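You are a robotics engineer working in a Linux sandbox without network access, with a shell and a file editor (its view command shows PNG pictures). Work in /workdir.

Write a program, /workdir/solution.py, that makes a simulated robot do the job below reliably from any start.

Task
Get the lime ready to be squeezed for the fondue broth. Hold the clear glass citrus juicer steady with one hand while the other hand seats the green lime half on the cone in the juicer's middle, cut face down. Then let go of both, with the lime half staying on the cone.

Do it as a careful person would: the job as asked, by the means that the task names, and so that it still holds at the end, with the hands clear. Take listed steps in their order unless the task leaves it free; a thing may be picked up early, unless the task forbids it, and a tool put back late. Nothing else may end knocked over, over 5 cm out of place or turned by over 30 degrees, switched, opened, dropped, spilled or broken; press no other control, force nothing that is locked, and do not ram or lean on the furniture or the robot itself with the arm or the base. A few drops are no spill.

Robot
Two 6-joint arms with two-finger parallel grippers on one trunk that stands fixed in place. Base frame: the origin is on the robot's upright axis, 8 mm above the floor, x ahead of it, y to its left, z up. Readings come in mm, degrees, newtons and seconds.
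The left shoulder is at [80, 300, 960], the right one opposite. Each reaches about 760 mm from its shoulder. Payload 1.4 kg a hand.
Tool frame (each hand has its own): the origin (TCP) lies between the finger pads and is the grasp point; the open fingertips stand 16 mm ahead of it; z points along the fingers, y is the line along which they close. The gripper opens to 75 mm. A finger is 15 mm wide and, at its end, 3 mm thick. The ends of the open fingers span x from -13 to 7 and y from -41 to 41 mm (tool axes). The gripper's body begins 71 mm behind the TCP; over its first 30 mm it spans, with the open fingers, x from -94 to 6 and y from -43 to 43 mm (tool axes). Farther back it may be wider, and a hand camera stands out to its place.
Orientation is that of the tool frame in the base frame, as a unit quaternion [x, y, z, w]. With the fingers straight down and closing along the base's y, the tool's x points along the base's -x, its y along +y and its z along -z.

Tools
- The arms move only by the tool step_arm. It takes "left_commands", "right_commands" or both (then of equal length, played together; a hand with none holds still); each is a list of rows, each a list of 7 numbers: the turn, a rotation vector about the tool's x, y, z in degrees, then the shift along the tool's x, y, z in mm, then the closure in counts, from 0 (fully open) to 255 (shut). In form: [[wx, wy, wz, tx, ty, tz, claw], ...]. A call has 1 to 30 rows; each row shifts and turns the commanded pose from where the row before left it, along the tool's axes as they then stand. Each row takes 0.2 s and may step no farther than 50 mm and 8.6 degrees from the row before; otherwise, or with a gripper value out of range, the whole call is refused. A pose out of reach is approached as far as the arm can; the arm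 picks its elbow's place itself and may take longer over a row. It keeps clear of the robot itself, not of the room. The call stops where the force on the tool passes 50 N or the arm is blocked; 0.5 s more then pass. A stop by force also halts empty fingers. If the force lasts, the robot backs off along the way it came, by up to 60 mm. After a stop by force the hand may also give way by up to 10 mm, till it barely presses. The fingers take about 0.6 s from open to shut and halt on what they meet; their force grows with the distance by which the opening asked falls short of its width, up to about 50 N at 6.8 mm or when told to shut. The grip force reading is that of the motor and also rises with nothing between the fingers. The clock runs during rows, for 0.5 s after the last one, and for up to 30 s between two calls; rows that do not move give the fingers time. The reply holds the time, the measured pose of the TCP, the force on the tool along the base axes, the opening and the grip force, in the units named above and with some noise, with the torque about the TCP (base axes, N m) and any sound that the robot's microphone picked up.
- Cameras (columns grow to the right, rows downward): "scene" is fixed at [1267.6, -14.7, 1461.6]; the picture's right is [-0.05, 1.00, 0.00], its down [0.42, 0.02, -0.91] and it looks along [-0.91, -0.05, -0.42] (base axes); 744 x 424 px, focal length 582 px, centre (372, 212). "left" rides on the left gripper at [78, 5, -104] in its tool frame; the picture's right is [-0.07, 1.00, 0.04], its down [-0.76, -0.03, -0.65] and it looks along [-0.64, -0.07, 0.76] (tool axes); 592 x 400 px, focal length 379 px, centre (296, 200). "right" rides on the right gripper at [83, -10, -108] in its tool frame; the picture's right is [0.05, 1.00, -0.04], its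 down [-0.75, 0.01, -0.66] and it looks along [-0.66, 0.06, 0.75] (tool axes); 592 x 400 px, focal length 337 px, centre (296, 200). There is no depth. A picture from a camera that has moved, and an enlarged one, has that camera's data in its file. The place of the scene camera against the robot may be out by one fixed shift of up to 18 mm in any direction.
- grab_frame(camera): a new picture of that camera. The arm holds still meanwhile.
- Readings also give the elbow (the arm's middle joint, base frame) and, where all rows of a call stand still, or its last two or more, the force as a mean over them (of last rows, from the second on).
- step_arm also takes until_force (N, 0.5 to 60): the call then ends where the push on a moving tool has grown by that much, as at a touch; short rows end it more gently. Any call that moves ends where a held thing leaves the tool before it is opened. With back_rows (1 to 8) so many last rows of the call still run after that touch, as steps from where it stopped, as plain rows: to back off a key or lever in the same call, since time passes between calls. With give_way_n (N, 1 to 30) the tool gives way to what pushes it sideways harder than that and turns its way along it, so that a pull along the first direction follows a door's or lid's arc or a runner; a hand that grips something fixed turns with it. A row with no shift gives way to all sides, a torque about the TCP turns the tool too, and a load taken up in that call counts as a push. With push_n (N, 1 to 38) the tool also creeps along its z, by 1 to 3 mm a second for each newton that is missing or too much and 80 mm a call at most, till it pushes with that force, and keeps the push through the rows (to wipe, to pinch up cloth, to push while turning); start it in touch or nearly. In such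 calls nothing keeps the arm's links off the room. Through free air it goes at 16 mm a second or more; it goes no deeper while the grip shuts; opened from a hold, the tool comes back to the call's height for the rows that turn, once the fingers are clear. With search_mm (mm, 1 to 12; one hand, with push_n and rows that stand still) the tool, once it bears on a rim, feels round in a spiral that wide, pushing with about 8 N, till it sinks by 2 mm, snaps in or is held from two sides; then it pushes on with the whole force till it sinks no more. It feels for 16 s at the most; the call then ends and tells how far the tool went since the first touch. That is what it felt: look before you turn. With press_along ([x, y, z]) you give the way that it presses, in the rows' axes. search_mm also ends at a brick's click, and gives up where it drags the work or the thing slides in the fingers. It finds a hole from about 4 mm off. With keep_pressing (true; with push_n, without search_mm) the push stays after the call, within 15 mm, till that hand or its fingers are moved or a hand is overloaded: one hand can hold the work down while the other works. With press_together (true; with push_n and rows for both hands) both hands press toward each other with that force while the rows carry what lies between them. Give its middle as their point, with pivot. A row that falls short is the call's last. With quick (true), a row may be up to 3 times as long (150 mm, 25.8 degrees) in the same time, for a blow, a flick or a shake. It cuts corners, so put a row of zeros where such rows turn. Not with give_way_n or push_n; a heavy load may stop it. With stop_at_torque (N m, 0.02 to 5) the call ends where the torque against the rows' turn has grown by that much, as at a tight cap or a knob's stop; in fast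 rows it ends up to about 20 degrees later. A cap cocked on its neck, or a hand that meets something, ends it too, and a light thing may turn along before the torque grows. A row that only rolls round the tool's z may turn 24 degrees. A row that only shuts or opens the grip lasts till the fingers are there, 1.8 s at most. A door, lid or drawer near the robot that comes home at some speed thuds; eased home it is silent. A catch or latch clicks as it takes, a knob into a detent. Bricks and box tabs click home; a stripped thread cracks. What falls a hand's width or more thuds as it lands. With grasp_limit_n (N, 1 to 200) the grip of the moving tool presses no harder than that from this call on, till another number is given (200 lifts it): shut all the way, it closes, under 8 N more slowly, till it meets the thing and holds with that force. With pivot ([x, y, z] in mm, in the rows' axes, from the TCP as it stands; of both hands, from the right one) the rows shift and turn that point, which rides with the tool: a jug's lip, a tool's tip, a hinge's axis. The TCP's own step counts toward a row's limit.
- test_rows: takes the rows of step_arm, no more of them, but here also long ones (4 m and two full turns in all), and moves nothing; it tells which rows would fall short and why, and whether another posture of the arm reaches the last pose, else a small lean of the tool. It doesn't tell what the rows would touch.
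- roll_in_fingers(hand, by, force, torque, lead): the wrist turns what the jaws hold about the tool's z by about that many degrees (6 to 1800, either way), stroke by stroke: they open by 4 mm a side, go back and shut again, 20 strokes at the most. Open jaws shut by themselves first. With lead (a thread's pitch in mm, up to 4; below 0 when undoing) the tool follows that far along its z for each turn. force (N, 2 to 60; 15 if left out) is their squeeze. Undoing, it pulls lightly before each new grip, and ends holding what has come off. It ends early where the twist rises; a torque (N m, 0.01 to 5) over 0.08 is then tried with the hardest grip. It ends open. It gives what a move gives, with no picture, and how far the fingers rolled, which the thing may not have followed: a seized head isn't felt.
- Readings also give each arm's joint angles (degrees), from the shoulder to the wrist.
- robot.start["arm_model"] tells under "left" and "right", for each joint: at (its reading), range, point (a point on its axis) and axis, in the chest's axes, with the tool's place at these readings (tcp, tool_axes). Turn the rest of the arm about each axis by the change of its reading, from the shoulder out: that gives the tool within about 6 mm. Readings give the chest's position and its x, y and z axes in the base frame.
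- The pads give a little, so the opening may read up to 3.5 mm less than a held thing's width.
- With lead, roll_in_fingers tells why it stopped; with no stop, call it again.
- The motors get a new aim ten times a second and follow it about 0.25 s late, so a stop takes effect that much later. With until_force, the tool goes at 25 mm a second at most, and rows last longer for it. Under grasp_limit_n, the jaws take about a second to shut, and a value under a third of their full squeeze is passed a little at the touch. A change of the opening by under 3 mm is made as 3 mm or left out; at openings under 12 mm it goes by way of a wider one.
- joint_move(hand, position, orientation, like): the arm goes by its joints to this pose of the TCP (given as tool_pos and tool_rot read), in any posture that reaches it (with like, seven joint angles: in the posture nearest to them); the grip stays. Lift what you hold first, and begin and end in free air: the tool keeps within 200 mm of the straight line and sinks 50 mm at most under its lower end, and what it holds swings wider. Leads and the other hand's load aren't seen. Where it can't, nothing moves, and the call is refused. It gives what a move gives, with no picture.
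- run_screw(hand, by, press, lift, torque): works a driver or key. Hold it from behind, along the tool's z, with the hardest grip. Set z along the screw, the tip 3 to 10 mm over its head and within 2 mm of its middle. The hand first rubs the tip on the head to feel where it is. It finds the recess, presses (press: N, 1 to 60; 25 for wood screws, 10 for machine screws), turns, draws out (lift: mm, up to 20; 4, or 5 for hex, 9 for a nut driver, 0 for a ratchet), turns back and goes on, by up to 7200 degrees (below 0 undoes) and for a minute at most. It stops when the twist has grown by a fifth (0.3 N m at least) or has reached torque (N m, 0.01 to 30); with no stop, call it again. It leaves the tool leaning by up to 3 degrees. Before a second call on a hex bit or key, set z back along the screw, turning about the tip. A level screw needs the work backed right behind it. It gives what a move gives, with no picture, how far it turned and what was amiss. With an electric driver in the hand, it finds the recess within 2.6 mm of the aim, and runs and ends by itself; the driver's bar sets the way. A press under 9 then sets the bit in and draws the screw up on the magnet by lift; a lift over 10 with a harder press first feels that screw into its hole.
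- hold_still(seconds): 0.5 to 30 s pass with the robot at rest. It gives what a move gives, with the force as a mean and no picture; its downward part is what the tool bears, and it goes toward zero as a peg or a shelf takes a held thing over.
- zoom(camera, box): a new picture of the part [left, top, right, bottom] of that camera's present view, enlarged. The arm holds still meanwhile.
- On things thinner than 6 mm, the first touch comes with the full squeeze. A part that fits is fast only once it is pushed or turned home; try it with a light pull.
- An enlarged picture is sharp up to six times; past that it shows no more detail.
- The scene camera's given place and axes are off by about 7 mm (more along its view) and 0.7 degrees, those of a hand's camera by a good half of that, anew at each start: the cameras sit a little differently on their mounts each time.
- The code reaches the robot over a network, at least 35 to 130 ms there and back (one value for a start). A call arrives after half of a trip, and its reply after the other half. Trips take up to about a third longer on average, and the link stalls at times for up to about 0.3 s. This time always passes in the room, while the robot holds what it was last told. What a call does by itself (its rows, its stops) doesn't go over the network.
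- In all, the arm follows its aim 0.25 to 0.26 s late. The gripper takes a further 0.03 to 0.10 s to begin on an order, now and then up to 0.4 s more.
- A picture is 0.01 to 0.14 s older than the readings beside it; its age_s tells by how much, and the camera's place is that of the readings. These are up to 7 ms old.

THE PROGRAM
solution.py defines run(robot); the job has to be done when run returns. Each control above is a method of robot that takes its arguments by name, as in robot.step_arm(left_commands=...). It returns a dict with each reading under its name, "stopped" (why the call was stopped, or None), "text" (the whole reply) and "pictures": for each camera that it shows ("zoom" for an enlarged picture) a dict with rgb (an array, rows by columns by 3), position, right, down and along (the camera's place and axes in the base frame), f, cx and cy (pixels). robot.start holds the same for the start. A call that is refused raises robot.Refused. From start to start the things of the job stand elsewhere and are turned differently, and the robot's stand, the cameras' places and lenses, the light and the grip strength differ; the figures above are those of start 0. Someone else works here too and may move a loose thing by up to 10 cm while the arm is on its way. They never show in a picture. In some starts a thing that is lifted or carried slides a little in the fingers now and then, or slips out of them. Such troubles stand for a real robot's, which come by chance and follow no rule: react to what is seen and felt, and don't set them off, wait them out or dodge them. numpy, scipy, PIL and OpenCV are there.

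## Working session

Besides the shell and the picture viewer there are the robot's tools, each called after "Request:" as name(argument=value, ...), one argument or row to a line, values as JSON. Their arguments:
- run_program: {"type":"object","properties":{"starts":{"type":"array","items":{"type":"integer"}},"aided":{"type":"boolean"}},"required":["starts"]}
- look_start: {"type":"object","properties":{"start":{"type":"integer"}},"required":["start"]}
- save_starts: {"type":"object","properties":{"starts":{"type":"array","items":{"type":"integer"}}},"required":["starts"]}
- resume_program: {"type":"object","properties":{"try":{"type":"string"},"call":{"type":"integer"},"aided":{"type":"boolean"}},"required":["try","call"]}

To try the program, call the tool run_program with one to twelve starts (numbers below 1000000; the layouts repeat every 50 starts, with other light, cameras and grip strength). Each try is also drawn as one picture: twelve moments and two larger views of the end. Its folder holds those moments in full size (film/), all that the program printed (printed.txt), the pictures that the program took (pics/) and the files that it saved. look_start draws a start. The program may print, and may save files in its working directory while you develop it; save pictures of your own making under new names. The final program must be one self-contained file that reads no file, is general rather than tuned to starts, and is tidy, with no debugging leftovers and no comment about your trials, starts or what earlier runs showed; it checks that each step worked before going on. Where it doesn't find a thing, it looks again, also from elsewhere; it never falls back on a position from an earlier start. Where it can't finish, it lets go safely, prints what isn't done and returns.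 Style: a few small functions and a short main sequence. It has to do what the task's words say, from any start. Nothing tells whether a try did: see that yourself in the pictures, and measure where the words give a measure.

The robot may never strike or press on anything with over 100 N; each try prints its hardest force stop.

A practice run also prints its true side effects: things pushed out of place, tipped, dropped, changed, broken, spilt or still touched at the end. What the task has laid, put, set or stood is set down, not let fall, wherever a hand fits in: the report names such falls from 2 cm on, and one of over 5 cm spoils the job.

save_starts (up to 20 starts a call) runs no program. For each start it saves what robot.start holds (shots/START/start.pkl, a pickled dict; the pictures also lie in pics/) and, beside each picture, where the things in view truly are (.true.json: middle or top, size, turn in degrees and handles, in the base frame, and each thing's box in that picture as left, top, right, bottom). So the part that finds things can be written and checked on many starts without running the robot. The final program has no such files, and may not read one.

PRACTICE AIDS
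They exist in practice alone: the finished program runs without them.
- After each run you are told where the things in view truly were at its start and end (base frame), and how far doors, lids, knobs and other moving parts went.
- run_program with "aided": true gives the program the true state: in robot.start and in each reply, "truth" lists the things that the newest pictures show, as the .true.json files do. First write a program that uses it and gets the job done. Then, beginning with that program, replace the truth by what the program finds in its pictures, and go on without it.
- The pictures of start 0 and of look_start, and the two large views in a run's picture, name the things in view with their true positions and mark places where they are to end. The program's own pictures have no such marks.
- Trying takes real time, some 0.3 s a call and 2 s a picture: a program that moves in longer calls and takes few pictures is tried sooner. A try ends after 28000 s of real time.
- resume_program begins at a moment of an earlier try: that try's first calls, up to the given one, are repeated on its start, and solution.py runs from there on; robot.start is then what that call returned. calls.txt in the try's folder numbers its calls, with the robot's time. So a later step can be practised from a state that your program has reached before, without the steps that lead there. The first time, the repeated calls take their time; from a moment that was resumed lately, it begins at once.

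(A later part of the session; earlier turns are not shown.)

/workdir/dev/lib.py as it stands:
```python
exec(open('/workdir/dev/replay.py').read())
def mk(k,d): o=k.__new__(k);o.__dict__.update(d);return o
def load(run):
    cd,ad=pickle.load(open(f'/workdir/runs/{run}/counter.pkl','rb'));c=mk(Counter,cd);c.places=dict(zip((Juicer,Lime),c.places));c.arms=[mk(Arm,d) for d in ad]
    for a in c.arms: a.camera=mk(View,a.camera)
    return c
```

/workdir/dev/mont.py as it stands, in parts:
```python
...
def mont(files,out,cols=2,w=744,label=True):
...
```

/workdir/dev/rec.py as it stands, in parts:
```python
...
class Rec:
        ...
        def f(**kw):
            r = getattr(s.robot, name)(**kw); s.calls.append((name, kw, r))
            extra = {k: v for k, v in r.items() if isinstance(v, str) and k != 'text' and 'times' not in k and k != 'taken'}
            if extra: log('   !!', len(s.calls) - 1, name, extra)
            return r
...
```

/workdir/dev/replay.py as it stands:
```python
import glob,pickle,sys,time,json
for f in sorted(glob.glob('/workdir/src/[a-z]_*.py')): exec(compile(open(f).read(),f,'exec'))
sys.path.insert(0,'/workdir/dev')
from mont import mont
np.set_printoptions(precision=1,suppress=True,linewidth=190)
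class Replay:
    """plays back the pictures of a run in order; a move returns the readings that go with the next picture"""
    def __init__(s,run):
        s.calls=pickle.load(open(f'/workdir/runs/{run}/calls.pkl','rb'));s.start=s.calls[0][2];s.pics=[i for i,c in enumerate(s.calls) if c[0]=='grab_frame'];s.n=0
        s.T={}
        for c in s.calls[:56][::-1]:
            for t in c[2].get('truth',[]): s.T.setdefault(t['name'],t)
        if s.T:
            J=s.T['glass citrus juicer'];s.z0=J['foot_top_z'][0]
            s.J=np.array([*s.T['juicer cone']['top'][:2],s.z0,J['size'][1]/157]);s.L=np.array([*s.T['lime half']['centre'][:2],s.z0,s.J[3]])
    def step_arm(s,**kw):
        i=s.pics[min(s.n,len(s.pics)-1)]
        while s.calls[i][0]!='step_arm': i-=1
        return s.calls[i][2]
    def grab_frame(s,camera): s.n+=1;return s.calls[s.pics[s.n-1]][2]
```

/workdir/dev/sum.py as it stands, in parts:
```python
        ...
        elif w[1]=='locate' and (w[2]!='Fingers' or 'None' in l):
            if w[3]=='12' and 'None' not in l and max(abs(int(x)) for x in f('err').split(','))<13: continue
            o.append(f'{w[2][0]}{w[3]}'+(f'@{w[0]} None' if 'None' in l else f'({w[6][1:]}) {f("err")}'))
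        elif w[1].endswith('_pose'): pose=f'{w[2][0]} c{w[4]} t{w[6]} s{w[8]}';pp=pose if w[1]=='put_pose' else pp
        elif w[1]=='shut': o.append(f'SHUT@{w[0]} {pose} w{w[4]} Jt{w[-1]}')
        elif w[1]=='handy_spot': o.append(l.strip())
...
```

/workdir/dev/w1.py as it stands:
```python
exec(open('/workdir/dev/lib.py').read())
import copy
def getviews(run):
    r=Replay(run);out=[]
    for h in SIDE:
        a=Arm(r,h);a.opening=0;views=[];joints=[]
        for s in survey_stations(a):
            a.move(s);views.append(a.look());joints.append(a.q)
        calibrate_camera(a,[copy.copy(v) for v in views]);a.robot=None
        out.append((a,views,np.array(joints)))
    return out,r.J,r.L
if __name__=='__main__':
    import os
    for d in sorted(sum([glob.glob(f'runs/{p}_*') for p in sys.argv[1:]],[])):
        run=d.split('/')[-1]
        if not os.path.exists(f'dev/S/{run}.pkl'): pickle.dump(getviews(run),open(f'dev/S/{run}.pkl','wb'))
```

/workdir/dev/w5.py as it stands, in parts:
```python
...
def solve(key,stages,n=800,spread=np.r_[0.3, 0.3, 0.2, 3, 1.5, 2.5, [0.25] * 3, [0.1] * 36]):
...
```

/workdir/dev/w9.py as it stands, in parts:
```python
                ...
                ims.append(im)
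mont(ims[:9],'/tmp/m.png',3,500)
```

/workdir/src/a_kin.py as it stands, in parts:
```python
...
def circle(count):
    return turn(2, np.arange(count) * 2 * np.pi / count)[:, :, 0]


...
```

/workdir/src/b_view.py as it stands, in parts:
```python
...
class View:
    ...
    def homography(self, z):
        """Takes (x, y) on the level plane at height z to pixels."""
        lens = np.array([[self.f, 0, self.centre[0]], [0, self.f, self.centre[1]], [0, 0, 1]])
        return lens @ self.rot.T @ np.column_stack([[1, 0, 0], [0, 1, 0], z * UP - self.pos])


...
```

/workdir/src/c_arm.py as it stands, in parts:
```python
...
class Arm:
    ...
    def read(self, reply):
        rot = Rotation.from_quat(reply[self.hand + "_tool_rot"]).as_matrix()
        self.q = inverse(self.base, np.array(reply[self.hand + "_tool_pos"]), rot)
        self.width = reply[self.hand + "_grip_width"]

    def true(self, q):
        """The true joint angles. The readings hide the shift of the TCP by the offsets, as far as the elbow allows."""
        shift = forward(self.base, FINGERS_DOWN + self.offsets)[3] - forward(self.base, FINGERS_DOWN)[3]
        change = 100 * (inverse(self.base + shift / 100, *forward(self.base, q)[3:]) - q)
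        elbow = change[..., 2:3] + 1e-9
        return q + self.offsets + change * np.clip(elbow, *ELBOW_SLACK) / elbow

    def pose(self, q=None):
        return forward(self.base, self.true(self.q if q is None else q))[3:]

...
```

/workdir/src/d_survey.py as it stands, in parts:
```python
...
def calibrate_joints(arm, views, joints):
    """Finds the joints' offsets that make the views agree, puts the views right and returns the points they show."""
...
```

Request:
run_program(
  starts=[6,8,9,19,22,23,26,27],
  aided=true,
)

```text
start 6: the program ran to its end; ended at 222 s after 153 calls; force stops 0; side effects: none; picture: runs/022_start6/film.png
truly, at the start (base frame, mm): glass citrus juicer middle [537.0, 282.0, 966.0], turned 8.0 degrees; lime half middle [589.0, -146.0, 957.0], turned 102.0 degrees; juicer cone top [538.0, 272.0, 969.0], turned 147.0 degrees; fondue pot middle [555.0, -564.0, 994.0], turned -75.0 degrees; lid middle [498.0, -213.0, 1038.0], turned -137.0 degrees; curry jar middle [498.0, -213.0, 992.0], turned -137.0 degrees; wooden spoon middle [553.0, -330.0, 948.0], turned -11.0 degrees
truly, at the end (base frame, mm): glass citrus juicer middle [537.0, 282.0, 966.0], turned 8.0 degrees; lime half middle [504.0, -79.0, 957.0], turned 132.0 degrees; juicer cone top [538.0, 272.0, 969.0], turned 147.0 degrees; curry jar middle [498.0, -213.0, 992.0], turned -137.0 degrees; lid middle [498.0, -213.0, 1038.0], turned -137.0 degrees; lemongrass stalk middle [706.0, -131.0, 945.0], turned -4.0 degrees; lemongrass stalk middle [723.0, -211.0, 945.0], turned 22.0 degrees; wooden spoon middle [553.0, -330.0, 948.0], turned -11.0 degrees; top utensil unit drawer middle [666.0, 144.0, 814.0], slid to 0.0 (shut 0.0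, open 494.0); small garnish bowl middle [754.0, -283.0, 959.0], turned -95.0 degrees; spring onion slice middle [763.0, -280.0, 949.0], turned -65.0 degrees; spring onion middle [800.0, 153.0, 972.0], turned -81.0 degrees; fondue pot middle [555.0, -564.0, 994.0], turned -75.0 degrees; spring onion leaf middle [884.0, 36.0, 968.0], turned to 0.0 degrees (shut -70.0, open 70.0); spring onion middle [844.0, 140.0, 972.0], turned -81.0 degrees; spring onion leaf middle [892.0, 44.0, 967.0], turned to 0.0 degrees (shut -70.0, open 70.0)
truly, parts that move: top utensil unit drawer slides from 0 (shut) to 494 (open) mm: 0 at the start, 0 to 0 on the way, 0 at the end; spring onion leaf turns from -70 (shut) to 70 (open) degrees: 0 at the start, 0 to 0 on the way, 0 at the end; spring onion leaf turns from -70 (shut) to 70 (open) degrees: 0 at the start, 0 to 0 on the way, 0 at the end; spring onion leaf turns from -70 (shut) to 70 (open) degrees: -0.1 at the start, -0.1 to -0.1 on the way, -0.1 at the end; spring onion leaf turns from -70 (shut) to 70 (open) degrees: -0 at the start, -0 to -0 on the way, -0 at the end; second utensil unit drawer slides from 0 (shut) to 494 (open) mm: 0 at the start, 0 to 0 on the way, 0 at the end; spring onion leaf turns from -70 (shut) to 70 (open) degrees: 0 at the start, 0 to 0 on the way, 0 at the end; four zone key slides from 0 (shut) to 2 (open) mm: -0 at the start, -0 to -0 on the way, -0 at the end
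Not done: the lime half isn't seated on the cone: the juicer can't be held

start 8: the program ran to its end; ended at 360 s after 226 calls; force stops 0; side effects: none; picture: runs/022_start8/film.png
truly, at the start (base frame, mm): glass citrus juicer middle [611.0, 163.0, 989.0], turned -19.0 degrees; lime half middle [646.0, -183.0, 979.0], turned 70.0 degrees; juicer cone top [607.0, 153.0, 992.0], turned 120.0 degrees; four zone key middle [534.0, 415.0, 967.0], slid to -0.0 (shut 0.0, open 2.0); three zone key middle [532.0, 463.0, 967.0], slid to -0.0 (shut 0.0, open 2.0); paprika jar middle [591.0, -333.0, 1015.0], turned -40.0 degrees; two zone key middle [530.0, 511.0, 967.0], slid to -0.0 (shut 0.0, open 2.0); lid middle [591.0, -333.0, 1063.0], turned -40.0 degrees; one zone key middle [527.0, 559.0, 967.0], slid to -0.0 (shut 0.0, open 2.0); soy sauce bottle middle [604.0, 421.0, 1061.0], turned -87.0 degrees; plus key middle [524.0, 633.0, 967.0], slid to -0.0 (shut 0.0, open 2.0); wooden spoon middle [667.0, -453.0, 970.0], turned -3.0 degrees; lid middle [604.0, 421.0, 1150.0], turned -87.0 degrees; minus key middle [521.0, 680.0, 967.0], slid to -0.0 (shut 0.0, open 2.0)
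truly, at the end (base frame, mm): glass citrus juicer middle [601.0, 168.0, 989.0], turned -21.0 degrees; lime half middle [817.0, 46.0, 979.0], turned 89.0 degrees; juicer cone top [597.0, 158.0, 992.0], turned 118.0 degrees; lid middle [604.0, 421.0, 1150.0], turned -87.0 degrees; lid middle [591.0, -333.0, 1063.0], turned -40.0 degrees; soy sauce bottle middle [604.0, 421.0, 1061.0], turned -87.0 degrees; paprika jar middle [591.0, -333.0, 1015.0], turned -40.0 degrees; four zone key middle [534.0, 415.0, 967.0], slid to -0.0 (shut 0.0, open 2.0); three zone key middle [532.0, 463.0, 967.0], slid to -0.0 (shut 0.0, open 2.0); two zone key middle [530.0, 511.0, 967.0], slid to -0.0 (shut 0.0, open 2.0); one zone key middle [527.0, 559.0, 967.0], slid to -0.0 (shut 0.0, open 2.0); lid middle [727.0, -90.0, 1147.0], turned -136.0 degrees; plus key middle [524.0, 633.0, 967.0], slid to -0.0 (shut 0.0, open 2.0); wooden spoon middle [667.0, -453.0, 970.0], turned -3.0 degrees
truly, parts that move: four zone key slides from 0 (shut) to 2 (open) mm: -0 at the start, -0 to -0 on the way, -0 at the end; three zone key slides from 0 (shut) to 2 (open) mm: -0 at the start, -0 to -0 on the way, -0 at the end; two zone key slides from 0 (shut) to 2 (open) mm: -0 at the start, -0 to -0 on the way, -0 at the end; one zone key slides from 0 (shut) to 2 (open) mm: -0 at the start, -0 to -0 on the way, -0 at the end; plus key slides from 0 (shut) to 2 (open) mm: -0 at the start, -0 to -0 on the way, -0 at the end; minus key slides from 0 (shut) to 2 (open) mm: -0 at the start, -0 to -0 on the way, -0 at the end; top utensil unit drawer slides from 0 (shut) to 506 (open) mm: 0 at the start, 0 to 0 on the way, 0 at the end; spring onion leaf turns from -70 (shut) to 70 (open) degrees: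 0 at the start, 0 to 0 on the way, 0 at the end
Not done: the lime half isn't seated on the cone: neither hand can reach the lime half

start 9: the program ran to its end; ended at 483 s after 281 calls; force stops 0; side effects: none; picture: runs/022_start9/film.png
truly, at the start (base frame, mm): glass citrus juicer middle [665.0, 102.0, 1000.0], turned -96.0 degrees; lime half middle [594.0, -95.0, 990.0], turned 113.0 degrees; juicer cone top [655.0, 104.0, 1003.0], turned 43.0 degrees; wooden spoon middle [656.0, -349.0, 981.0], turned -30.0 degrees; store cupboard door middle [545.0, -436.0, 555.0], turned to 0.0 degrees (shut 0.0, open 108.0); top utensil unit drawer middle [773.0, 136.0, 843.0], slid to 0.0 (shut 0.0, open 508.0); chilli sauce bottle middle [778.0, 336.0, 1078.0], turned -157.0 degrees; fondue pot middle [697.0, -599.0, 1028.0], turned -72.0 degrees
truly, at the end (base frame, mm): glass citrus juicer middle [668.0, 110.0, 1000.0], turned -95.0 degrees; lime half middle [776.0, -19.0, 990.0], turned 176.0 degrees; juicer cone top [657.0, 111.0, 1003.0], turned 44.0 degrees; wooden spoon middle [656.0, -349.0, 981.0], turned -30.0 degrees; lid middle [778.0, 336.0, 1177.0], turned -157.0 degrees; chilli sauce bottle middle [778.0, 336.0, 1078.0], turned -157.0 degrees
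truly, parts that move: store cupboard door turns from 0 (shut) to 108 (open) degrees: 0 at the start, 0 to 0 on the way, 0 at the end; top utensil unit drawer slides from 0 (shut) to 508 (open) mm: 0 at the start, 0 to 0 on the way, 0 at the end; spring onion leaf turns from -70 (shut) to 70 (open) degrees: 0 at the start, 0 to 0 on the way, 0 at the end; spring onion leaf turns from -70 (shut) to 70 (open) degrees: 0 at the start, 0 to 0 on the way, 0 at the end; spring onion leaf turns from -70 (shut) to 70 (open) degrees: -0 at the start, -0 to -0 on the way, -0 at the end; spring onion leaf turns from -70 (shut) to 70 (open) degrees: -0 at the start, -0 to -0 on the way, -0 at the end; spring onion leaf turns from -70 (shut) to 70 (open) degrees: -0 at the start, -0 to -0 on the way, -0 at the end; spring onion leaf turns from -70 (shut) to 70 (open) degrees: 0 at the start, 0 to 0 on the way, 0 at the end
Not done: the lime half isn't seated on the cone: it didn't stay there

start 19: the program ran to its end; ended at 287 s after 176 calls; force stops 0; side effects: none; picture: runs/022_start19/film.png
truly, at the start (base frame, mm): glass citrus juicer middle [720.0, 78.0, 1002.0], turned 122.0 degrees; lime half middle [719.0, -99.0, 992.0], turned 138.0 degrees; juicer cone top [729.0, 83.0, 1005.0], turned -99.0 degrees; wooden spoon middle [767.0, -415.0, 984.0], turned -1.0 degrees
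truly, at the end (base frame, mm): glass citrus juicer middle [720.0, 78.0, 1002.0], turned 122.0 degrees; lime half middle [804.0, -44.0, 992.0], turned 136.0 degrees; juicer cone top [729.0, 83.0, 1005.0], turned -99.0 degrees
truly, parts that move: four zone key slides from 0 (shut) to 2 (open) mm: -0 at the start, -0 to -0 on the way, -0 at the end; three zone key slides from 0 (shut) to 2 (open) mm: -0 at the start, -0 to -0 on the way, -0 at the end; top utensil unit drawer slides from 0 (shut) to 511 (open) mm: 0 at the start, 0 to 0 on the way, 0 at the end; spring onion leaf turns from -70 (shut) to 70 (open) degrees: 0 at the start, 0 to 0 on the way, 0 at the end; spring onion leaf turns from -70 (shut) to 70 (open) degrees: 0 at the start, 0 to 0 on the way, 0 at the end; spring onion leaf turns from -70 (shut) to 70 (open) degrees: -0.1 at the start, -0.1 to -0.1 on the way, -0.1 at the end; spring onion leaf turns from -70 (shut) to 70 (open) degrees: -0.1 at the start, -0.1 to -0.1 on the way, -0.1 at the end; spring onion leaf turns from -70 (shut) to 70 (open) degrees: -0.1 at the start, -0.1 to -0.1 on the way, -0.1 at the end
Not done: the lime half isn't seated on the cone: neither hand can reach the lime half

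start 22: the program ran to its end; ended at 545 s after 324 calls; force stops 0; side effects: lime half tipped; picture: runs/022_start22/film.png
truly, at the start (base frame, mm): glass citrus juicer middle [595.0, 226.0, 995.0], turned -61.0 degrees; lime half middle [679.0, 10.0, 985.0], turned 48.0 degrees; juicer cone top [586.0, 222.0, 998.0], turned 78.0 degrees; wooden spoon middle [608.0, -395.0, 976.0], turned -9.0 degrees; funnel middle [627.0, 508.0, 1038.0], turned 34.0 degrees; store cupboard door middle [469.0, -470.0, 548.0], turned to 0.0 degrees (shut 0.0, open 108.0)
truly, at the end (base frame, mm): glass citrus juicer middle [595.0, 226.0, 995.0], turned -61.0 degrees; lime half middle [502.0, -104.0, 985.0], turned -162.0 degrees; juicer cone top [586.0, 222.0, 998.0], turned 78.0 degrees; wooden spoon middle [608.0, -395.0, 976.0], turned -9.0 degrees; funnel middle [627.0, 508.0, 1038.0], turned 34.0 degrees
truly, parts that move: store cupboard door turns from 0 (shut) to 108 (open) degrees: 0 at the start, 0 to 0 on the way, 0 at the end; spring onion leaf turns from -70 (shut) to 70 (open) degrees: 0 at the start, 0 to 0 on the way, 0 at the end; spring onion leaf turns from -70 (shut) to 70 (open) degrees: 0 at the start, 0 to 0 on the way, 0 at the end; spring onion leaf turns from -70 (shut) to 70 (open) degrees: -0.1 at the start, -0.1 to -0.1 on the way, -0.1 at the end; top utensil unit drawer slides from 0 (shut) to 510 (open) mm: 0 at the start, 0 to 0 on the way, 0 at the end; spring onion leaf turns from -70 (shut) to 70 (open) degrees: -0.1 at the start, -0.1 to -0.1 on the way, -0.1 at the end; spring onion leaf turns from -70 (shut) to 70 (open) degrees: 0 at the start, 0 to 0 on the way, 0 at the end; spring onion leaf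 turns from -70 (shut) to 70 (open) degrees: -0.1 at the start, -0.1 to -0.1 on the way, -0.1 at the end
Not done: the lime half isn't seated on the cone: it didn't stay there

start 23: the program ran to its end; ended at 945 s after 526 calls; force stops 0; side effects: something was spilt; picture: runs/022_start23/film.png
truly, at the start (base frame, mm): glass citrus juicer middle [587.0, 141.0, 991.0], turned -6.0 degrees; lime half middle [574.0, -96.0, 981.0], turned 80.0 degrees; juicer cone top [586.0, 130.0, 994.0], turned 133.0 degrees; wooden spoon middle [653.0, -346.0, 973.0], turned -33.0 degrees; four zone key middle [579.0, 543.0, 969.0], slid to -0.0 (shut 0.0, open 2.0); three zone key middle [579.0, 591.0, 969.0], slid to -0.0 (shut 0.0, open 2.0); top utensil unit drawer middle [748.0, 163.0, 835.0], slid to 0.0 (shut 0.0, open 506.0); store cupboard door middle [537.0, -412.0, 548.0], turned to 0.0 degrees (shut 0.0, open 108.0); two zone key middle [579.0, 639.0, 969.0], slid to -0.0 (shut 0.0, open 2.0); one zone key middle [579.0, 687.0, 969.0], slid to -0.0 (shut 0.0, open 2.0); second utensil unit drawer middle [748.0, 163.0, 682.0], slid to 0.0 (shut 0.0, open 506.0)
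truly, at the end (base frame, mm): glass citrus juicer middle [594.0, 142.0, 991.0], turned 0.0 degrees; lime half middle [593.0, 133.0, 1010.0], turned 159.0 degrees; juicer cone top [593.0, 132.0, 994.0], turned 139.0 degrees; four zone key middle [579.0, 543.0, 969.0], slid to -0.0 (shut 0.0, open 2.0); wooden spoon middle [653.0, -346.0, 973.0], turned -33.0 degrees; three zone key middle [579.0, 591.0, 969.0], slid to -0.0 (shut 0.0, open 2.0)
truly, parts that move: four zone key slides from 0 (shut) to 2 (open) mm: -0 at the start, -0 to -0 on the way, -0 at the end; three zone key slides from 0 (shut) to 2 (open) mm: -0 at the start, -0 to -0 on the way, -0 at the end; top utensil unit drawer slides from 0 (shut) to 506 (open) mm: 0 at the start, 0 to 0 on the way, 0 at the end; store cupboard door turns from 0 (shut) to 108 (open) degrees: 0 at the start, 0 to 0 on the way, 0 at the end; two zone key slides from 0 (shut) to 2 (open) mm: -0 at the start, -0 to -0 on the way, -0 at the end; one zone key slides from 0 (shut) to 2 (open) mm: -0 at the start, -0 to -0 on the way, -0 at the end; second utensil unit drawer slides from 0 (shut) to 506 (open) mm: 0 at the start, 0 to 0 on the way, 0 at the end; spring onion leaf turns from -70 (shut) to 70 (open) degrees: 0 at the start, 0 to 0 on the way, 0 at the end
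The lime half sits on the cone.

start 26: the program ran to its end; ended at 203 s after 135 calls; force stops 0; side effects: none; picture: runs/022_start26/film.png
truly, at the start (base frame, mm): glass citrus juicer middle [662.0, 61.0, 893.0], turned -174.0 degrees; lime half middle [673.0, -143.0, 885.0], turned -68.0 degrees; juicer cone top [661.0, 70.0, 896.0], turned -35.0 degrees; cumin jar middle [704.0, 252.0, 917.0], turned -175.0 degrees; lid middle [704.0, 252.0, 960.0], turned -175.0 degrees; wooden spoon middle [726.0, -313.0, 877.0], turned -4.0 degrees; top utensil unit drawer middle [782.0, 132.0, 753.0], slid to 0.0 (shut 0.0, open 455.0)
truly, at the end (base frame, mm): glass citrus juicer middle [669.0, 65.0, 893.0], turned -170.0 degrees; lime half middle [667.0, 73.0, 911.0], turned -1.0 degrees; juicer cone top [668.0, 74.0, 896.0], turned -31.0 degrees; lid middle [704.0, 252.0, 960.0], turned -175.0 degrees
truly, parts that move: top utensil unit drawer slides from 0 (shut) to 455 (open) mm: 0 at the start, 0 to 0 on the way, 0 at the end; spring onion leaf turns from -70 (shut) to 70 (open) degrees: 0 at the start, 0 to 0 on the way, 0 at the end; spring onion leaf turns from -70 (shut) to 70 (open) degrees: 0 at the start, 0 to 0 on the way, 0 at the end; spring onion leaf turns from -70 (shut) to 70 (open) degrees: 0 at the start, 0 to 0 on the way, 0 at the end; spring onion leaf turns from -70 (shut) to 70 (open) degrees: -0.1 at the start, -0.1 to -0.1 on the way, -0.1 at the end; spring onion leaf turns from -70 (shut) to 70 (open) degrees: -0.1 at the start, -0.1 to -0.1 on the way, -0.1 at the end; spring onion leaf turns from -70 (shut) to 70 (open) degrees: -0.1 at the start, -0.1 to -0.1 on the way, -0.1 at the end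; spring onion leaf turns from -70 (shut) to 70 (open) degrees: 0 at the start, 0 to 0 on the way, 0 at the end
The lime half sits on the cone.

start 27: the program ran to its end; ended at 157 s after 114 calls; force stops 0; side effects: none; picture: runs/022_start27/film.png
truly, at the start (base frame, mm): glass citrus juicer middle [560.0, 124.0, 975.0], turned -105.0 degrees; lime half middle [747.0, 29.0, 965.0], turned -114.0 degrees; juicer cone top [551.0, 126.0, 978.0], turned 34.0 degrees; four zone key middle [511.0, 480.0, 953.0], slid to -0.0 (shut 0.0, open 2.0); three zone key middle [506.0, 527.0, 953.0], slid to -0.0 (shut 0.0, open 2.0); wooden spoon middle [689.0, -362.0, 956.0], turned 0.0 degrees; two zone key middle [501.0, 574.0, 953.0], slid to -0.0 (shut 0.0, open 2.0); turmeric jar middle [656.0, 309.0, 1001.0], turned 82.0 degrees; one zone key middle [496.0, 620.0, 953.0], slid to -0.0 (shut 0.0, open 2.0); lid middle [656.0, 309.0, 1047.0], turned 82.0 degrees; store cupboard door middle [566.0, -455.0, 541.0], turned to 0.0 degrees (shut 0.0, open 108.0); lemongrass stalk middle [807.0, -209.0, 953.0], turned 21.0 degrees; top utensil unit drawer middle [714.0, 127.0, 822.0], slid to 0.0 (shut 0.0, open 496.0)
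truly, at the end (base frame, mm): glass citrus juicer middle [560.0, 124.0, 975.0], turned -105.0 degrees; lime half middle [773.0, 8.0, 965.0], turned -122.0 degrees; juicer cone top [551.0, 126.0, 978.0], turned 34.0 degrees; lid middle [656.0, 309.0, 1047.0], turned 82.0 degrees; four zone key middle [511.0, 480.0, 953.0], slid to -0.0 (shut 0.0, open 2.0); turmeric jar middle [656.0, 309.0, 1001.0], turned 82.0 degrees; three zone key middle [506.0, 527.0, 953.0], slid to -0.0 (shut 0.0, open 2.0); two zone key middle [501.0, 574.0, 953.0], slid to -0.0 (shut 0.0, open 2.0); lid middle [725.0, 167.0, 1047.0], turned -13.0 degrees; wooden spoon middle [689.0, -362.0, 956.0], turned 0.0 degrees; one zone key middle [496.0, 620.0, 953.0], slid to -0.0 (shut 0.0, open 2.0)
truly, parts that move: four zone key slides from 0 (shut) to 2 (open) mm: -0 at the start, -0 to -0 on the way, -0 at the end; three zone key slides from 0 (shut) to 2 (open) mm: -0 at the start, -0 to -0 on the way, -0 at the end; two zone key slides from 0 (shut) to 2 (open) mm: -0 at the start, -0 to -0 on the way, -0 at the end; one zone key slides from 0 (shut) to 2 (open) mm: -0 at the start, -0 to -0 on the way, -0 at the end; store cupboard door turns from 0 (shut) to 108 (open) degrees: 0 at the start, 0 to 0 on the way, 0 at the end; top utensil unit drawer slides from 0 (shut) to 496 (open) mm: 0 at the start, 0 to 0 on the way, 0 at the end; spring onion leaf turns from -70 (shut) to 70 (open) degrees: 0 at the start, 0 to 0 on the way, 0 at the end; spring onion leaf turns from -70 (shut) to 70 (open) degrees: 0 at the start, 0 to 0 on the way, 0 at the end
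Not done: the lime half isn't seated on the cone: neither hand can reach the lime half
```

```bash
cd /workdir; python3 - <<'E'
s=open('dev/sum.py').read()
s=s.replace("if w[3]=='12' and 'None' not in l and max(abs(int(x)) for x in f('err').split(','))<13: continue","if 'None' not in l and max(abs(int(x)) for x in f('err').split(','))<(7 if w[3]=='2' else 13): continue")
s=s.replace("o.append(f'SHUT@{w[0]} {pose} w{w[4]} Jt{w[-1]}')","o.append(f'\\n  SHUT@{w[0]} {pose} w{w[4]} '+(f'tcp-L {f(\"tcp-L\")} at {f(\"L-J\")}' if max(abs(int(x)) for x in f('tcp-L').split(','))<60 else f'Jt{w[-1]}'))")
open('dev/sum.py','w').write(s)
E
python3 dev/sum.py 022 | cut -c1-330
```

```text
== 022_start19 L1@86 None; L2@92 None; 
  SHUT@128 r c4.62 t72 s-51 w0.0 tcp-L -23,20,15 at 48,-143,0; OPEN@130 w0.0 FNone Jt0; L2(.79) 5,-2,-7; settle@154 0,0,5; 
  SHUT@156 r c11.43 t72 s63 w0.0 tcp-L -30,-28,13 at 75,-127,0; OPEN@158 w0.0 FNone Jt0; !! 159 step_arm {'right hand out of reach, approached as far as the ar
== 022_start22 settle@92 0,0,5; 
  SHUT@94 l c1.90 t62 s18 w36.5 tcp-L -2,-10,39 at 98,-201,0; !! 96 step_arm {'stopped': 'stopped in row 24 (left hand): the held th; OPEN@97 w20.0 F0.0 Jt0; L2@105 None; L4(.51) -6,6,19; L2(.42) -3,2,11; L2(.45) 0,-4,9; 
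  SHUT@137 l c0.00 t42 s0 w47.2 tcp-L 0,0,19 at -105,-205,1; 138 handy_spot [ 500.  -100.   978.1]; settle@150 1,-1,7; OPEN@152 l c0.00 t42 s0 -84,-313,5 Jt0; L2(.39) 1,4,19; L2(.41) -2,1,16; L1(.48) 6,-7,17; 
  SHUT@174 l c0.00 t42 s0 w48.1 tcp-L -1,-1,24 at -74,-307,1; 175 handy_spot [ 500.  -100.   983.9]; settle@188 1,-1,-6; OPEN@190 l c0.00 t42 s0 -83,-322,0 Jt0; L2(.40) 1,-2,12; L2(.41) 2,2,12; 
  SHUT@212 r c0.00 t42 s0 w48.6 tcp-L -2,2,21 at -84,-328,0; 213 handy_spot [ 500.  -100.   979.5]; OPEN@223 r c0.00 t42 s0 -83,-324,0 Jt0; L2(.43) -6,-1,17; L2@238 None; L4(.57) -2,3,19; L2(.51) 0,0,18; L1(.50) 4,-9,15; 
  SHUT@265 l c0.01 t44 s0 w48.3 tcp-L -3,0,25 at -81,-322,0; 266 handy_spot [ 500.  -100.   986.1]; OPEN@280 l c0.01 t44 s0 -81,-322,0 Jt0; L2(.43) -2,1,23; L2(.46) 2,4,9; 
  SHUT@302 r c0.00 t42 s0 w48.3 tcp-L -1,4,19 at -80,-323,0; 303 handy_spot [ 500.  -100.   976.8]; OPEN@313 r c0.00 t42 s0 -85,-326,0 Jt0; L2(.48) 2,6,7
== 022_start23 
  SHUT@95 r c0.43 t46 s0 w48.3 tcp-L 0,0,16 at -10,-224,0; 
  SHUT@109 l c0.24 t42 s-20 w0.0 Jt0; OPEN@112 w0.0 F13.5 Jt0; 
  SHUT@131 l c0.18 t42 s-20 w4.0 Jt26; !! 134 step_arm {'stopped': 'stopped in row 22 (left hand): the held t; OPEN@135 w4.0 F44.6 Jt25; OPEN@151 r c0.33 t46 s0 -20,-251,0 Jt0; L2(.49) -64,-21,11; L2@166 None; 
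  SHUT@192 l c1.88 t58 s17 w46.0 tcp-L -7,-1,20 at 44,-231,1; 193 handy_spot [550.  275.  964.3]; OPEN@206 l c0.17 t56 s16 -39,120,4 Jt0; settle@237 2,0,4; 
  SHUT@239 l c0.07 t42 s0 w48.4 tcp-L 0,-2,13 at -38,120,0; 
  SHUT@258 r c4.19 t64 s35 w6.2 Jt11; settle@267 1,1,10; over 12,7,76 t0; OPEN@268 w6.2 F7.9 Jt11; settle@279 1,0,7; OPEN@280 l c0.01 t42 s0 -27,125,35 Jt0; 
  SHUT@310 l c0.09 t42 s0 w48.0 tcp-L -1,-2,12 at -27,127,0; J2(.48) 5,7,1; settle@324 -1,0,4; 
  SHUT@331 r c1.24 t62 s26 w6.7 Jt4; settle@340 1,0,7; over -1,4,68 t2; OPEN@341 w6.7 F42.6 Jt3; settle@352 2,1,4; settle@358 2,0,6; OPEN@360 l c0.01 t42 s0 -23,132,3 Jt0; settle@390 2,-1,4; 
  SHUT@392 l c0.08 t42 s0 w48.4 tcp-L -1,-1,12 at -22,132,0; 
  SHUT@412 r c0.78 t60 s26 w5.5 Jt2; settle@421 1,0,7; over -5,0,68 t2; OPEN@422 w5.5 F7.9 Jt1; OPEN@441 l c0.01 t42 s0 -22,130,0 Jt0; 
  SHUT@473 l c0.06 t42 s0 w49.0 tcp-L -3,0,12 at -23,132,0; settle@487 1,0,-9; settle@493 -2,-1,-4; 
  SHUT@494 r c0.82 t60 s26 w6.0 Jt2; over 0,2,59 t2; settle@509 0,0,7; over 1,3,49 t2; OPEN@511 l c0.08 t44 s0 -1,0,31 Jt0; OPEN@514 w6.0 F6.6 Jt0
== 022_start26 
  SHUT@98 r c0.29 t48 s0 w42.7 tcp-L 1,-1,11 at 11,-215,1; 
  SHUT@111 l c1.43 t46 s-14 w5.3 Jt1; over -2,-3,48 t9; over -3,-5,36 t7; OPEN@120 r c0.71 t60 s0 -2,-3,29 Jt1; OPEN@123 w5.3 F6.2 Jt1
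== 022_start27 settle@93 1,3,14; 
  SHUT@95 r c25.40 t74 s-56 w0.0 tcp-L -32,17,12 at 221,-117,0; OPEN@97 w0.0 FNone Jt0
== 022_start6 
  SHUT@93 r c1.40 t30 s-2 w46.4 tcp-L -1,-3,15 at 51,-415,0; 94 handy_spot [500.  -75.  938.8]; OPEN@103 r c0.02 t30 s-2 -37,-345,0 Jt0; 
  SHUT@132 l c1.54 t48 s-7 w47.1 tcp-L -4,3,20 at -36,-347,0; !! 137 step_arm {'right hand out of reach, approached as far as the ar; settle@147 1,-1,4; OPEN@149 l c0.29 t48 s-7 -34,-351,0 Jt0; !! 152 step_arm {'left hand out of reach, approached as far as the arm
== 022_start8 
  SHUT@93 r c0.09 t42 s0 w48.3 tcp-L 0,2,16 at 40,-338,0; 94 handy_spot [725.   50.  959.4]; settle@105 2,2,6; OPEN@107 r c47.80 t74 s-52 113,-101,17 Jt0; L2@115 None; 
  SHUT@151 l c5.25 t70 s54 w0.0 tcp-L -34,-11,21 at 169,-106,0; OPEN@153 w0.0 FNone Jt0; settle@177 1,0,9; 
  SHUT@179 l c8.28 t78 s58 w0.2 tcp-L -28,-16,21 at 189,-95,0; OPEN@181 w0.2 FNone Jt0; settle@205 2,0,21; 
  SHUT@207 l c24.86 t78 s74 w0.7 tcp-L -36,10,34 at 211,-109,0; OPEN@209 w0.7 FNone Jt0
== 022_start9 L1@86 None; L2@92 None; 
  SHUT@124 r c0.94 t40 s0 w47.7 tcp-L -2,0,13 at -87,-263,0; 125 handy_spot [725.  -50.  970.2]; settle@136 3,-2,6; OPEN@138 r c6.92 t62 s-39 63,-134,13 Jt0; L2@146 None; L2(.49) 4,-9,2; L2(.80) 4,-8,-2; settle@180 1,-1,6; 
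  SHUT@182 r c4.03 t70 s-46 w0.4 tcp-L -12,7,30 at 99,-138,0; OPEN@184 w0.4 FNone Jt0; settle@209 1,0,9; 
  SHUT@211 r c4.55 t70 s50 w0.0 tcp-L -30,-18,27 at 121,-122,0; OPEN@213 w0.0 FNone Jt0; settle@238 2,-2,14; 
  SHUT@240 r c9.99 t76 s-66 w0.0 tcp-L -19,6,18 at 119,-126,0; OPEN@242 w0.0 FNone Jt0; settle@266 2,-3,19; 
  SHUT@268 r c18.95 t78 s-62 w0.0 tcp-L -16,10,21 at 119,-130,0; OPEN@270 w0.0 FNone Jt0
```

```bash
cd /workdir && sed -n 1,12p dev/kin.py | cut -c1-160; grep -n "def truth" -A6 dev/kin.py | cut -c1-200; cat > dev/y5.py <<'E'
import json,glob,numpy as np
def truth(s):
    T={}
    for f in glob.glob(f'/workdir/shots/{s}/pics/*.true.json'):
        d=json.load(open(f))
        for t in d if isinstance(d,list) else d['things']: T[t['name']]=t
    return T
if __name__=='__main__':
    T=truth(19);print({k:v for k,v in T.items() if 'drawer' in k or 'door' in k or 'counter' in k or 'worktop' in k})
    rows=[]
    for s in range(35):
        T=truth(s);c=np.array(T['juicer cone']['top']) if 'juicer cone' in T else np.array(T['glass citrus juicer']['centre']);l=np.array(T['lime half']['centre']) if 'lime half' in T else c*0
        r=lambda p:[round(float(np.hypot(p[0]-60,p[1]-y))) for y in(300,-300)]
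        rows.append((max(r(c)[1]-40,min(r(l))),s,round(c[2]-30),c[:2].tolist(),r(c),l[:2].tolist(),r(l)))
    for x in sorted(rows)[14:]: print(*x[1:])
E
python3 dev/y5.py | cut -c1-600
```

```text
import numpy as np, json, pickle
from scipy.spatial.transform import Rotation as Rot
np.set_printoptions(precision=1,suppress=True,linewidth=170)
SIDE={'left':1,'right':-1}
def ik(hand,p,R):
    """vectorised; returns q (n,6) with yaw positive to the left, ok"""
    p=np.asarray(p,float);R=np.asarray(R,float)
    x,y,z=R[...,0],R[...,1],R[...,2]
    w=p-44*x-166.3*z-np.array([60,300*SIDE[hand],960])
    q1=np.arctan2(w[...,1],w[...,0])
    rad=np.stack([np.cos(q1),np.sin(q1),0*q1],-1);lat=np.stack([-np.sin(q1),np.cos(q1),0*q1],-1)
    zl=(z*lat).sum(-1);zr=(z*rad).sum(-1)
29:def truth(s):
30-    T={}
31-    for c in ('scene','left','right'):
32-        for t in json.load(open(f'/workdir/shots/{s}/pics/000_{c}.true.json'))['things']: T[t['name']]=t
33-    return T
34-def mintilt(hand,p):
35-    az=np.degrees(np.arctan2(p[1]-300*SIDE[hand],p[0]-60))
{}
15 871 [501.0, 127.0] [474, 614] [483.0, -265.0] [706, 424]
16 851 [519.0, 112.0] [496, 617] [559.0, -146.0] [669, 522]
21 946 [586.0, 32.0] [590, 622] [507.0, -179.0] [655, 463]
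34 953 [600.0, 12.0] [612, 624] [547.0, -154.0] [666, 508]
20 932 [445.0, 192.0] [400, 625] [418.0, -121.0] [553, 400]
24 969 [527.0, 116.0] [502, 625] [503.0, -121.0] [611, 478]
3 868 [546.0, 95.0] [527, 626] [529.0, -63.0] [593, 525]
1 977 [444.0, 211.0] [394, 639] [539.0, -20.0] [576, 555]
10 961 [503.0, 111.0] [482, 604] [661.0, -176.0] [767, 614]
28 867 [494.0, 6.0] [524, 531] [670.0, -179.0] [776, 622]
0 959 [586.0, 112.0] [559, 668] [581.0, -107.0] [661, 556]
23 964 [586.0, 130.0] [553, 679] [574.0, -96.0] [649, 553]
26 866 [661.0, 70.0] [644, 706] [673.0, -143.0] [756, 633]
8 962 [607.0, 153.0] [566, 710] [646.0, -183.0] [759, 598]
9 973 [655.0, 104.0] [626, 719] [594.0, -95.0] [664, 572]
22 968 [586.0, 222.0] [532, 741] [679.0, 10.0] [684, 692]
6 939 [538.0, 272.0] [479, 745] [589.0, -146.0] [692, 551]
19 975 [729.0, 83.0] [703, 771] [719.0, -99.0] [770, 689]
27 948 [551.0, 126.0] [521, 650] [747.0, 29.0] [739, 762]
14 935 [627.0, 119.0] [595, 705] [789.0, -48.0] [808, 771]
33 961 [755.0, 132.0] [715, 818] [666.0, -166.0] [764, 621]
```

```bash
cd /workdir && python3 dev/w1.py 020 022; cat > dev/y6.py <<'E'
exec(open('/workdir/dev/lib.py').read())
import os
def calviews(run):
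    f=f'dev/V/{run}.pkl';os.makedirs('dev/V',exist_ok=True)
    if not os.path.exists(f):
        A,J,L=pickle.load(open(f'dev/S/{run}.pkl','rb'));P=np.vstack([calibrate_joints(*a) for a in A]);pickle.dump((A,P,J,L),open(f,'wb'))
    return pickle.load(open(f,'rb'))
M=np.array([[0,-2.5,950],[-2.5,0,550],[0,0,1]])
def top(views,z):
    w=lambda im,v:cv2.warpPerspective(im,v.homography(z)@M,(440,280),flags=cv2.WARP_INVERSE_MAP|1)
    return np.ma.median(np.ma.array([w(v.rgb,v) for v in views],mask=[np.dstack([w(v.free,v)==0]*3) for v in views]),0).filled(0).astype(np.uint8)
px=lambda p:tuple(np.linalg.solve(M,[p[0],p[1],1])[:2].astype(int).tolist())
if __name__=='__main__':
    ims=[]
    for run in sys.argv[1:]:
        A,P,J,L=calviews(run);im=top(A[0][1]+A[1][1],J[2]).copy()
        for y in(300,-300):
            for r,c in((640,(0,255,0)),(700,(255,255,0))): cv2.circle(im,px((60,y)),int(r/2.5),c,1)
        cv2.circle(im,px(J),27,(255,0,0),1);cv2.putText(im,run,(5,272),0,.6,(255,255,255));ims.append(im)
    mont(ims,'/tmp/m.png',3,440)
E
python3 dev/y6.py 022_start{6,8,9,19,22,23,26,27} 009_start{14,33,24} 020_start3
```

```text
(no output)
```

View /tmp/m.png

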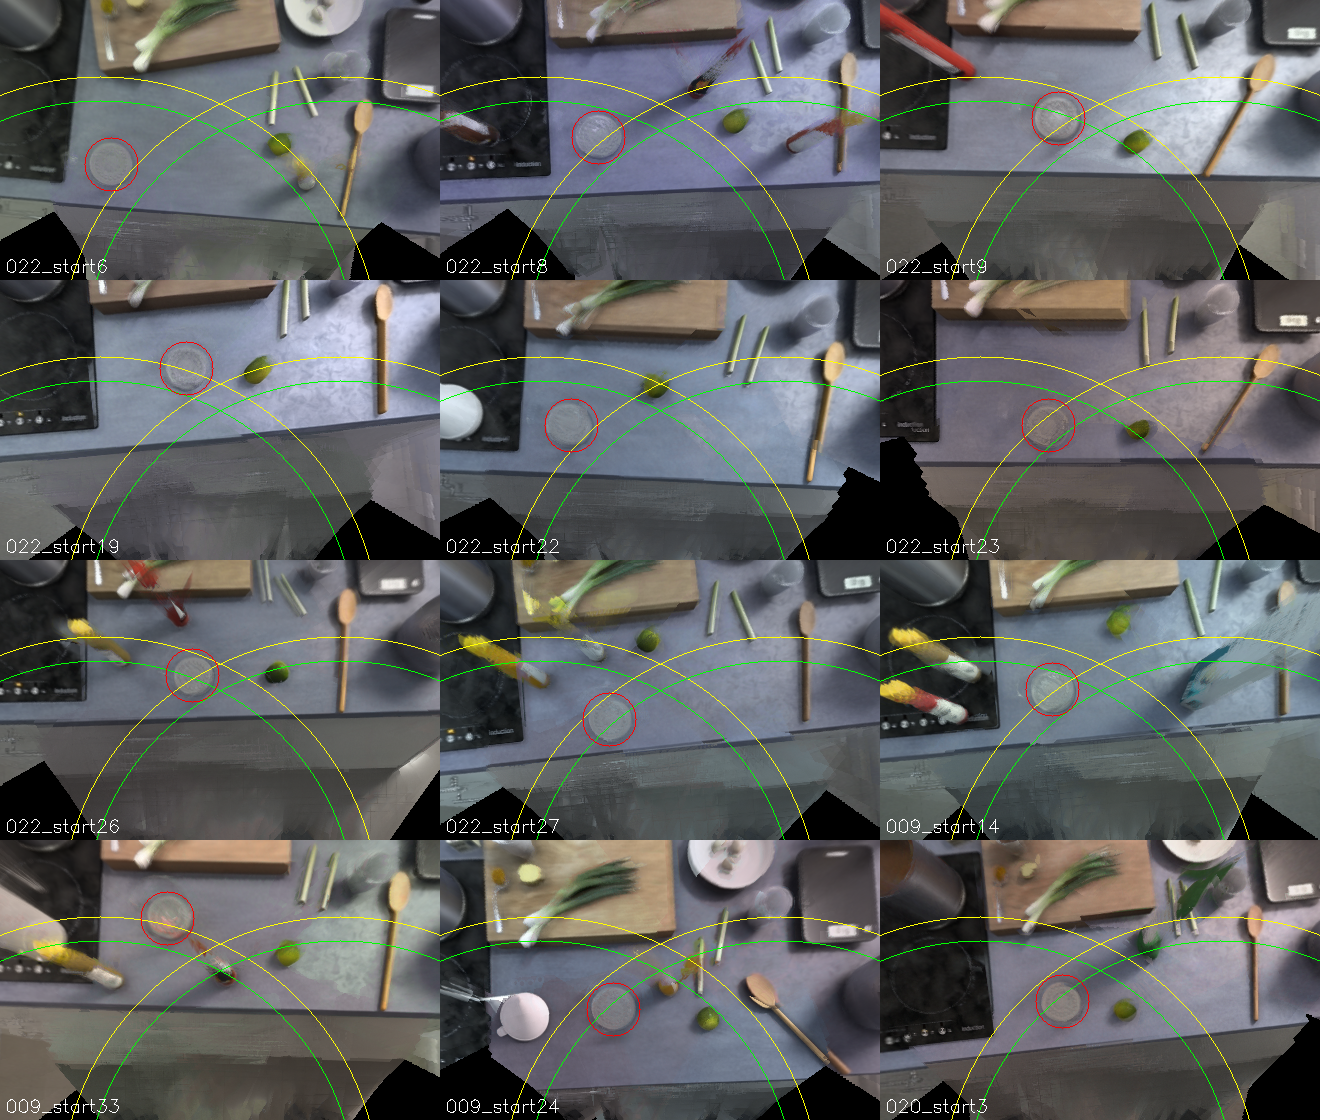

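```bash
cd /workdir && grep -v _pose runs/022_start23/log.txt | sed -n '2p;4p;7,22p' | cut -c1-150; python3 - <<'E'
exec(open('/workdir/dev/lib.py').read())
run='022_start23';c=load(run);C=pickle.load(open(f'runs/{run}/calls.pkl','rb'));a=c.arms[0]
for i in list(range(103,112))+list(range(126,132))+list(range(334,341)):
    k=C[i]
    if k[0]=='step_arm': a.read(k[2]);print(i,len(k[1]['left_commands']),a.pose()[0],np.degrees(a.q).round(),a.width,k[2]['left_grip_force'],k[2]['left_ft_force'])
z=[k[2]['pictures']['zoom']['rgb'] for i,k in enumerate(C) if k[0]=='zoom' and i in(110,132,259,341)];mont(z,'/tmp/m.png',2,600)
E
```

```text
40 survey left [ 0.1  0.5  0.1  2.  -3.  -1.5] 736
76 survey right [-0.   0.1  0.  -5.6 -0.2  2.8] 538
76 __init__ z 957.0 true 964.0 posts 136 tall 17
82 locate Juicer 2 reach 40.0 0.52 [589.2 135.6 966.6 100.4] err [3.2 5.6 2.6 1. ]
88 locate Lime 2 reach 40.0 0.80 [575.8 -95.8 964.4 100.4] err [1.8 0.2 0.4 0.6]
91 locate Lime 1 reach 12 0.82 [575.3 -94.9 965.4 100.4] err [1.3 1.1 1.4 0.6]
93 settle right err [ 1.4  0.1 -0.8] L-J [ -12. -226.    0.] tiltL 0 J [586. 130. 964.] 0
95 shut right w 48.3 tcp-L [ 0.3 -0.  16.3] L-J [ -10. -224.    0.] tiltL 0 J [586. 130. 964.] 0
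102 locate Juicer 2 reach 40.0 0.55 [582.8 130.  962.7  98. ] err [-3.2 -0.  -1.3 -1.4]
105 settle left err [ 0.7 -0.5  0.5] L-J [ -10. -225.    0.] tiltL 0 J [586. 131. 964.] 0
108 settle left err [-0.2 -0.4  1.7] L-J [  -9. -231.   17.] tiltL 0 J [585. 137. 947.] 24
109 shut left w 0.0 tcp-L [ 20.  286.9  41.1] L-J [  -9. -226.    0.] tiltL 0 J [585. 132. 964.] 0
112 before open left w 0.0 13.5 aim-pose [-4.3  2.6 -9.6] L-J [ -10. -228.    0.] tiltL 0 J [586. 134. 964.] 0
114 let_go left L-J [ -12. -240.    0.] tiltL 0 J [588. 146. 964.] 0
120 locate Juicer 2 reach 40.0 0.36 [587.8 143.8 962.6  99.6] err [-0.2 -2.2 -1.4  0.2]
124 settle left err [ 0.5 -1.1  0.3] L-J [ -13. -240.    0.] tiltL 0 J [589. 146. 964.] 0
130 settle left err [-1.4  0.  -2.6] L-J [ -17. -251.   20.] tiltL 0 J [593. 157. 944.] 29
131 shut left w 4.0 tcp-L [ 11.9 305.3  34.9] L-J [ -17. -239.   18.] tiltL 0 J [593. 144. 946.] 26
103 15 [ 596.2  193.7 1047. ] [ -6.  44.  35.  61. -18.  -3.] 56.3 0.1 [-2.7, 0.3, -0.3]
104 7 [ 599.5  194.3 1021.7] [ -6.  41.  46.  53. -18.  -3.] 56.3 0.1 [7.4, -0.4, 4.1]
105 3 [ 598.3  195.  1021.9] [ -6.  40.  46.  53. -18.  -3.] 56.3 0.0 [-1.0, 0.2, 0.7]
106 6 [ 607.1  193.9 1010.9] [ -6.  39.  53.  45. -18.  -3.] 56.3 0.0 [6.4, -1.2, 4.8]
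107 4 [ 598.7  194.7 1004. ] [ -6.  38.  55.  46. -18.  -3.] 56.3 0.0 [4.5, 0.9, 3.6]
108 3 [ 597.4  195.1 1001.1] [ -6.  38.  55.  46. -18.  -3.] 56.3 0.0 [2.8, -0.2, 2.7]
109 10 [ 596.   192.9 1005.1] [ -6.  38.  55.  47. -19.  -3.] 0.0 13.1 [-1.2, 0.0, 1.2]
111 6 [ 600.2  190.3 1000. ] [ -6.  37.  58.  42. -20.  -4.] 0.0 13.5 [5.9, -0.2, 5.1]
126 5 [ 594.4  210.7 1010.1] [ -5.  31.  66.  38. -11. -12.] 55.5 0.0 [-2.6, 1.2, 1.4]
127 3 [ 592.   212.1 1007.6] [ -5.  31.  66.  39. -11. -12.] 55.5 0.1 [-0.5, 0.4, 3.7]
128 3 [ 589.5  212.9 1001.7] [ -5.  31.  67.  39. -11. -12.] 55.5 0.0 [0.0, -0.3, 1.7]
129 3 [588.2 212.2 997.8] [ -5.  31.  67.  39. -11. -12.] 55.5 0.1 [-5.1, 0.6, 0.8]
130 3 [587.9 212.1 997.1] [ -5.  32.  67.  39. -11. -12.] 55.5 0.0 [-5.7, 0.0, -0.3]
131 10 [587.9 210.3 998.9] [ -5.  32.  67.  39. -12. -12.] 4.0 7.4 [-0.2, -0.1, 3.0]
334 17 [ 585.7  148.2 1061.2] [-14.  34.  49.  51. -11.  18.] 47.9 16.1 [-7.8, 3.0, -6.2]
335 6 [ 587.9  147.6 1042.7] [-14.  33.  55.  46. -11.  18.] 47.9 16.2 [6.7, -1.4, 3.5]
336 4 [ 584.8  147.7 1040.6] [-14.  33.  55.  46. -12.  18.] 47.9 16.4 [-0.6, 0.1, -0.7]
337 3 [ 584.1  147.4 1038.5] [-14.  33.  56.  46. -12.  18.] 47.9 15.8 [2.0, -1.0, 1.8]
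338 3 [ 582.3  148.2 1038.4] [-14.  33.  56.  46. -12.  18.] 47.9 15.6 [-5.5, 1.5, -2.7]
339 3 [ 582.3  147.8 1038.4] [-14.  33.  56.  46. -12.  18.] 47.9 16.7 [-2.5, 1.0, -0.5]
340 3 [ 584.9  147.4 1042.1] [-14.  33.  55.  47. -12.  18.] 47.9 17.0 [-5.8, 0.7, -4.0]
```

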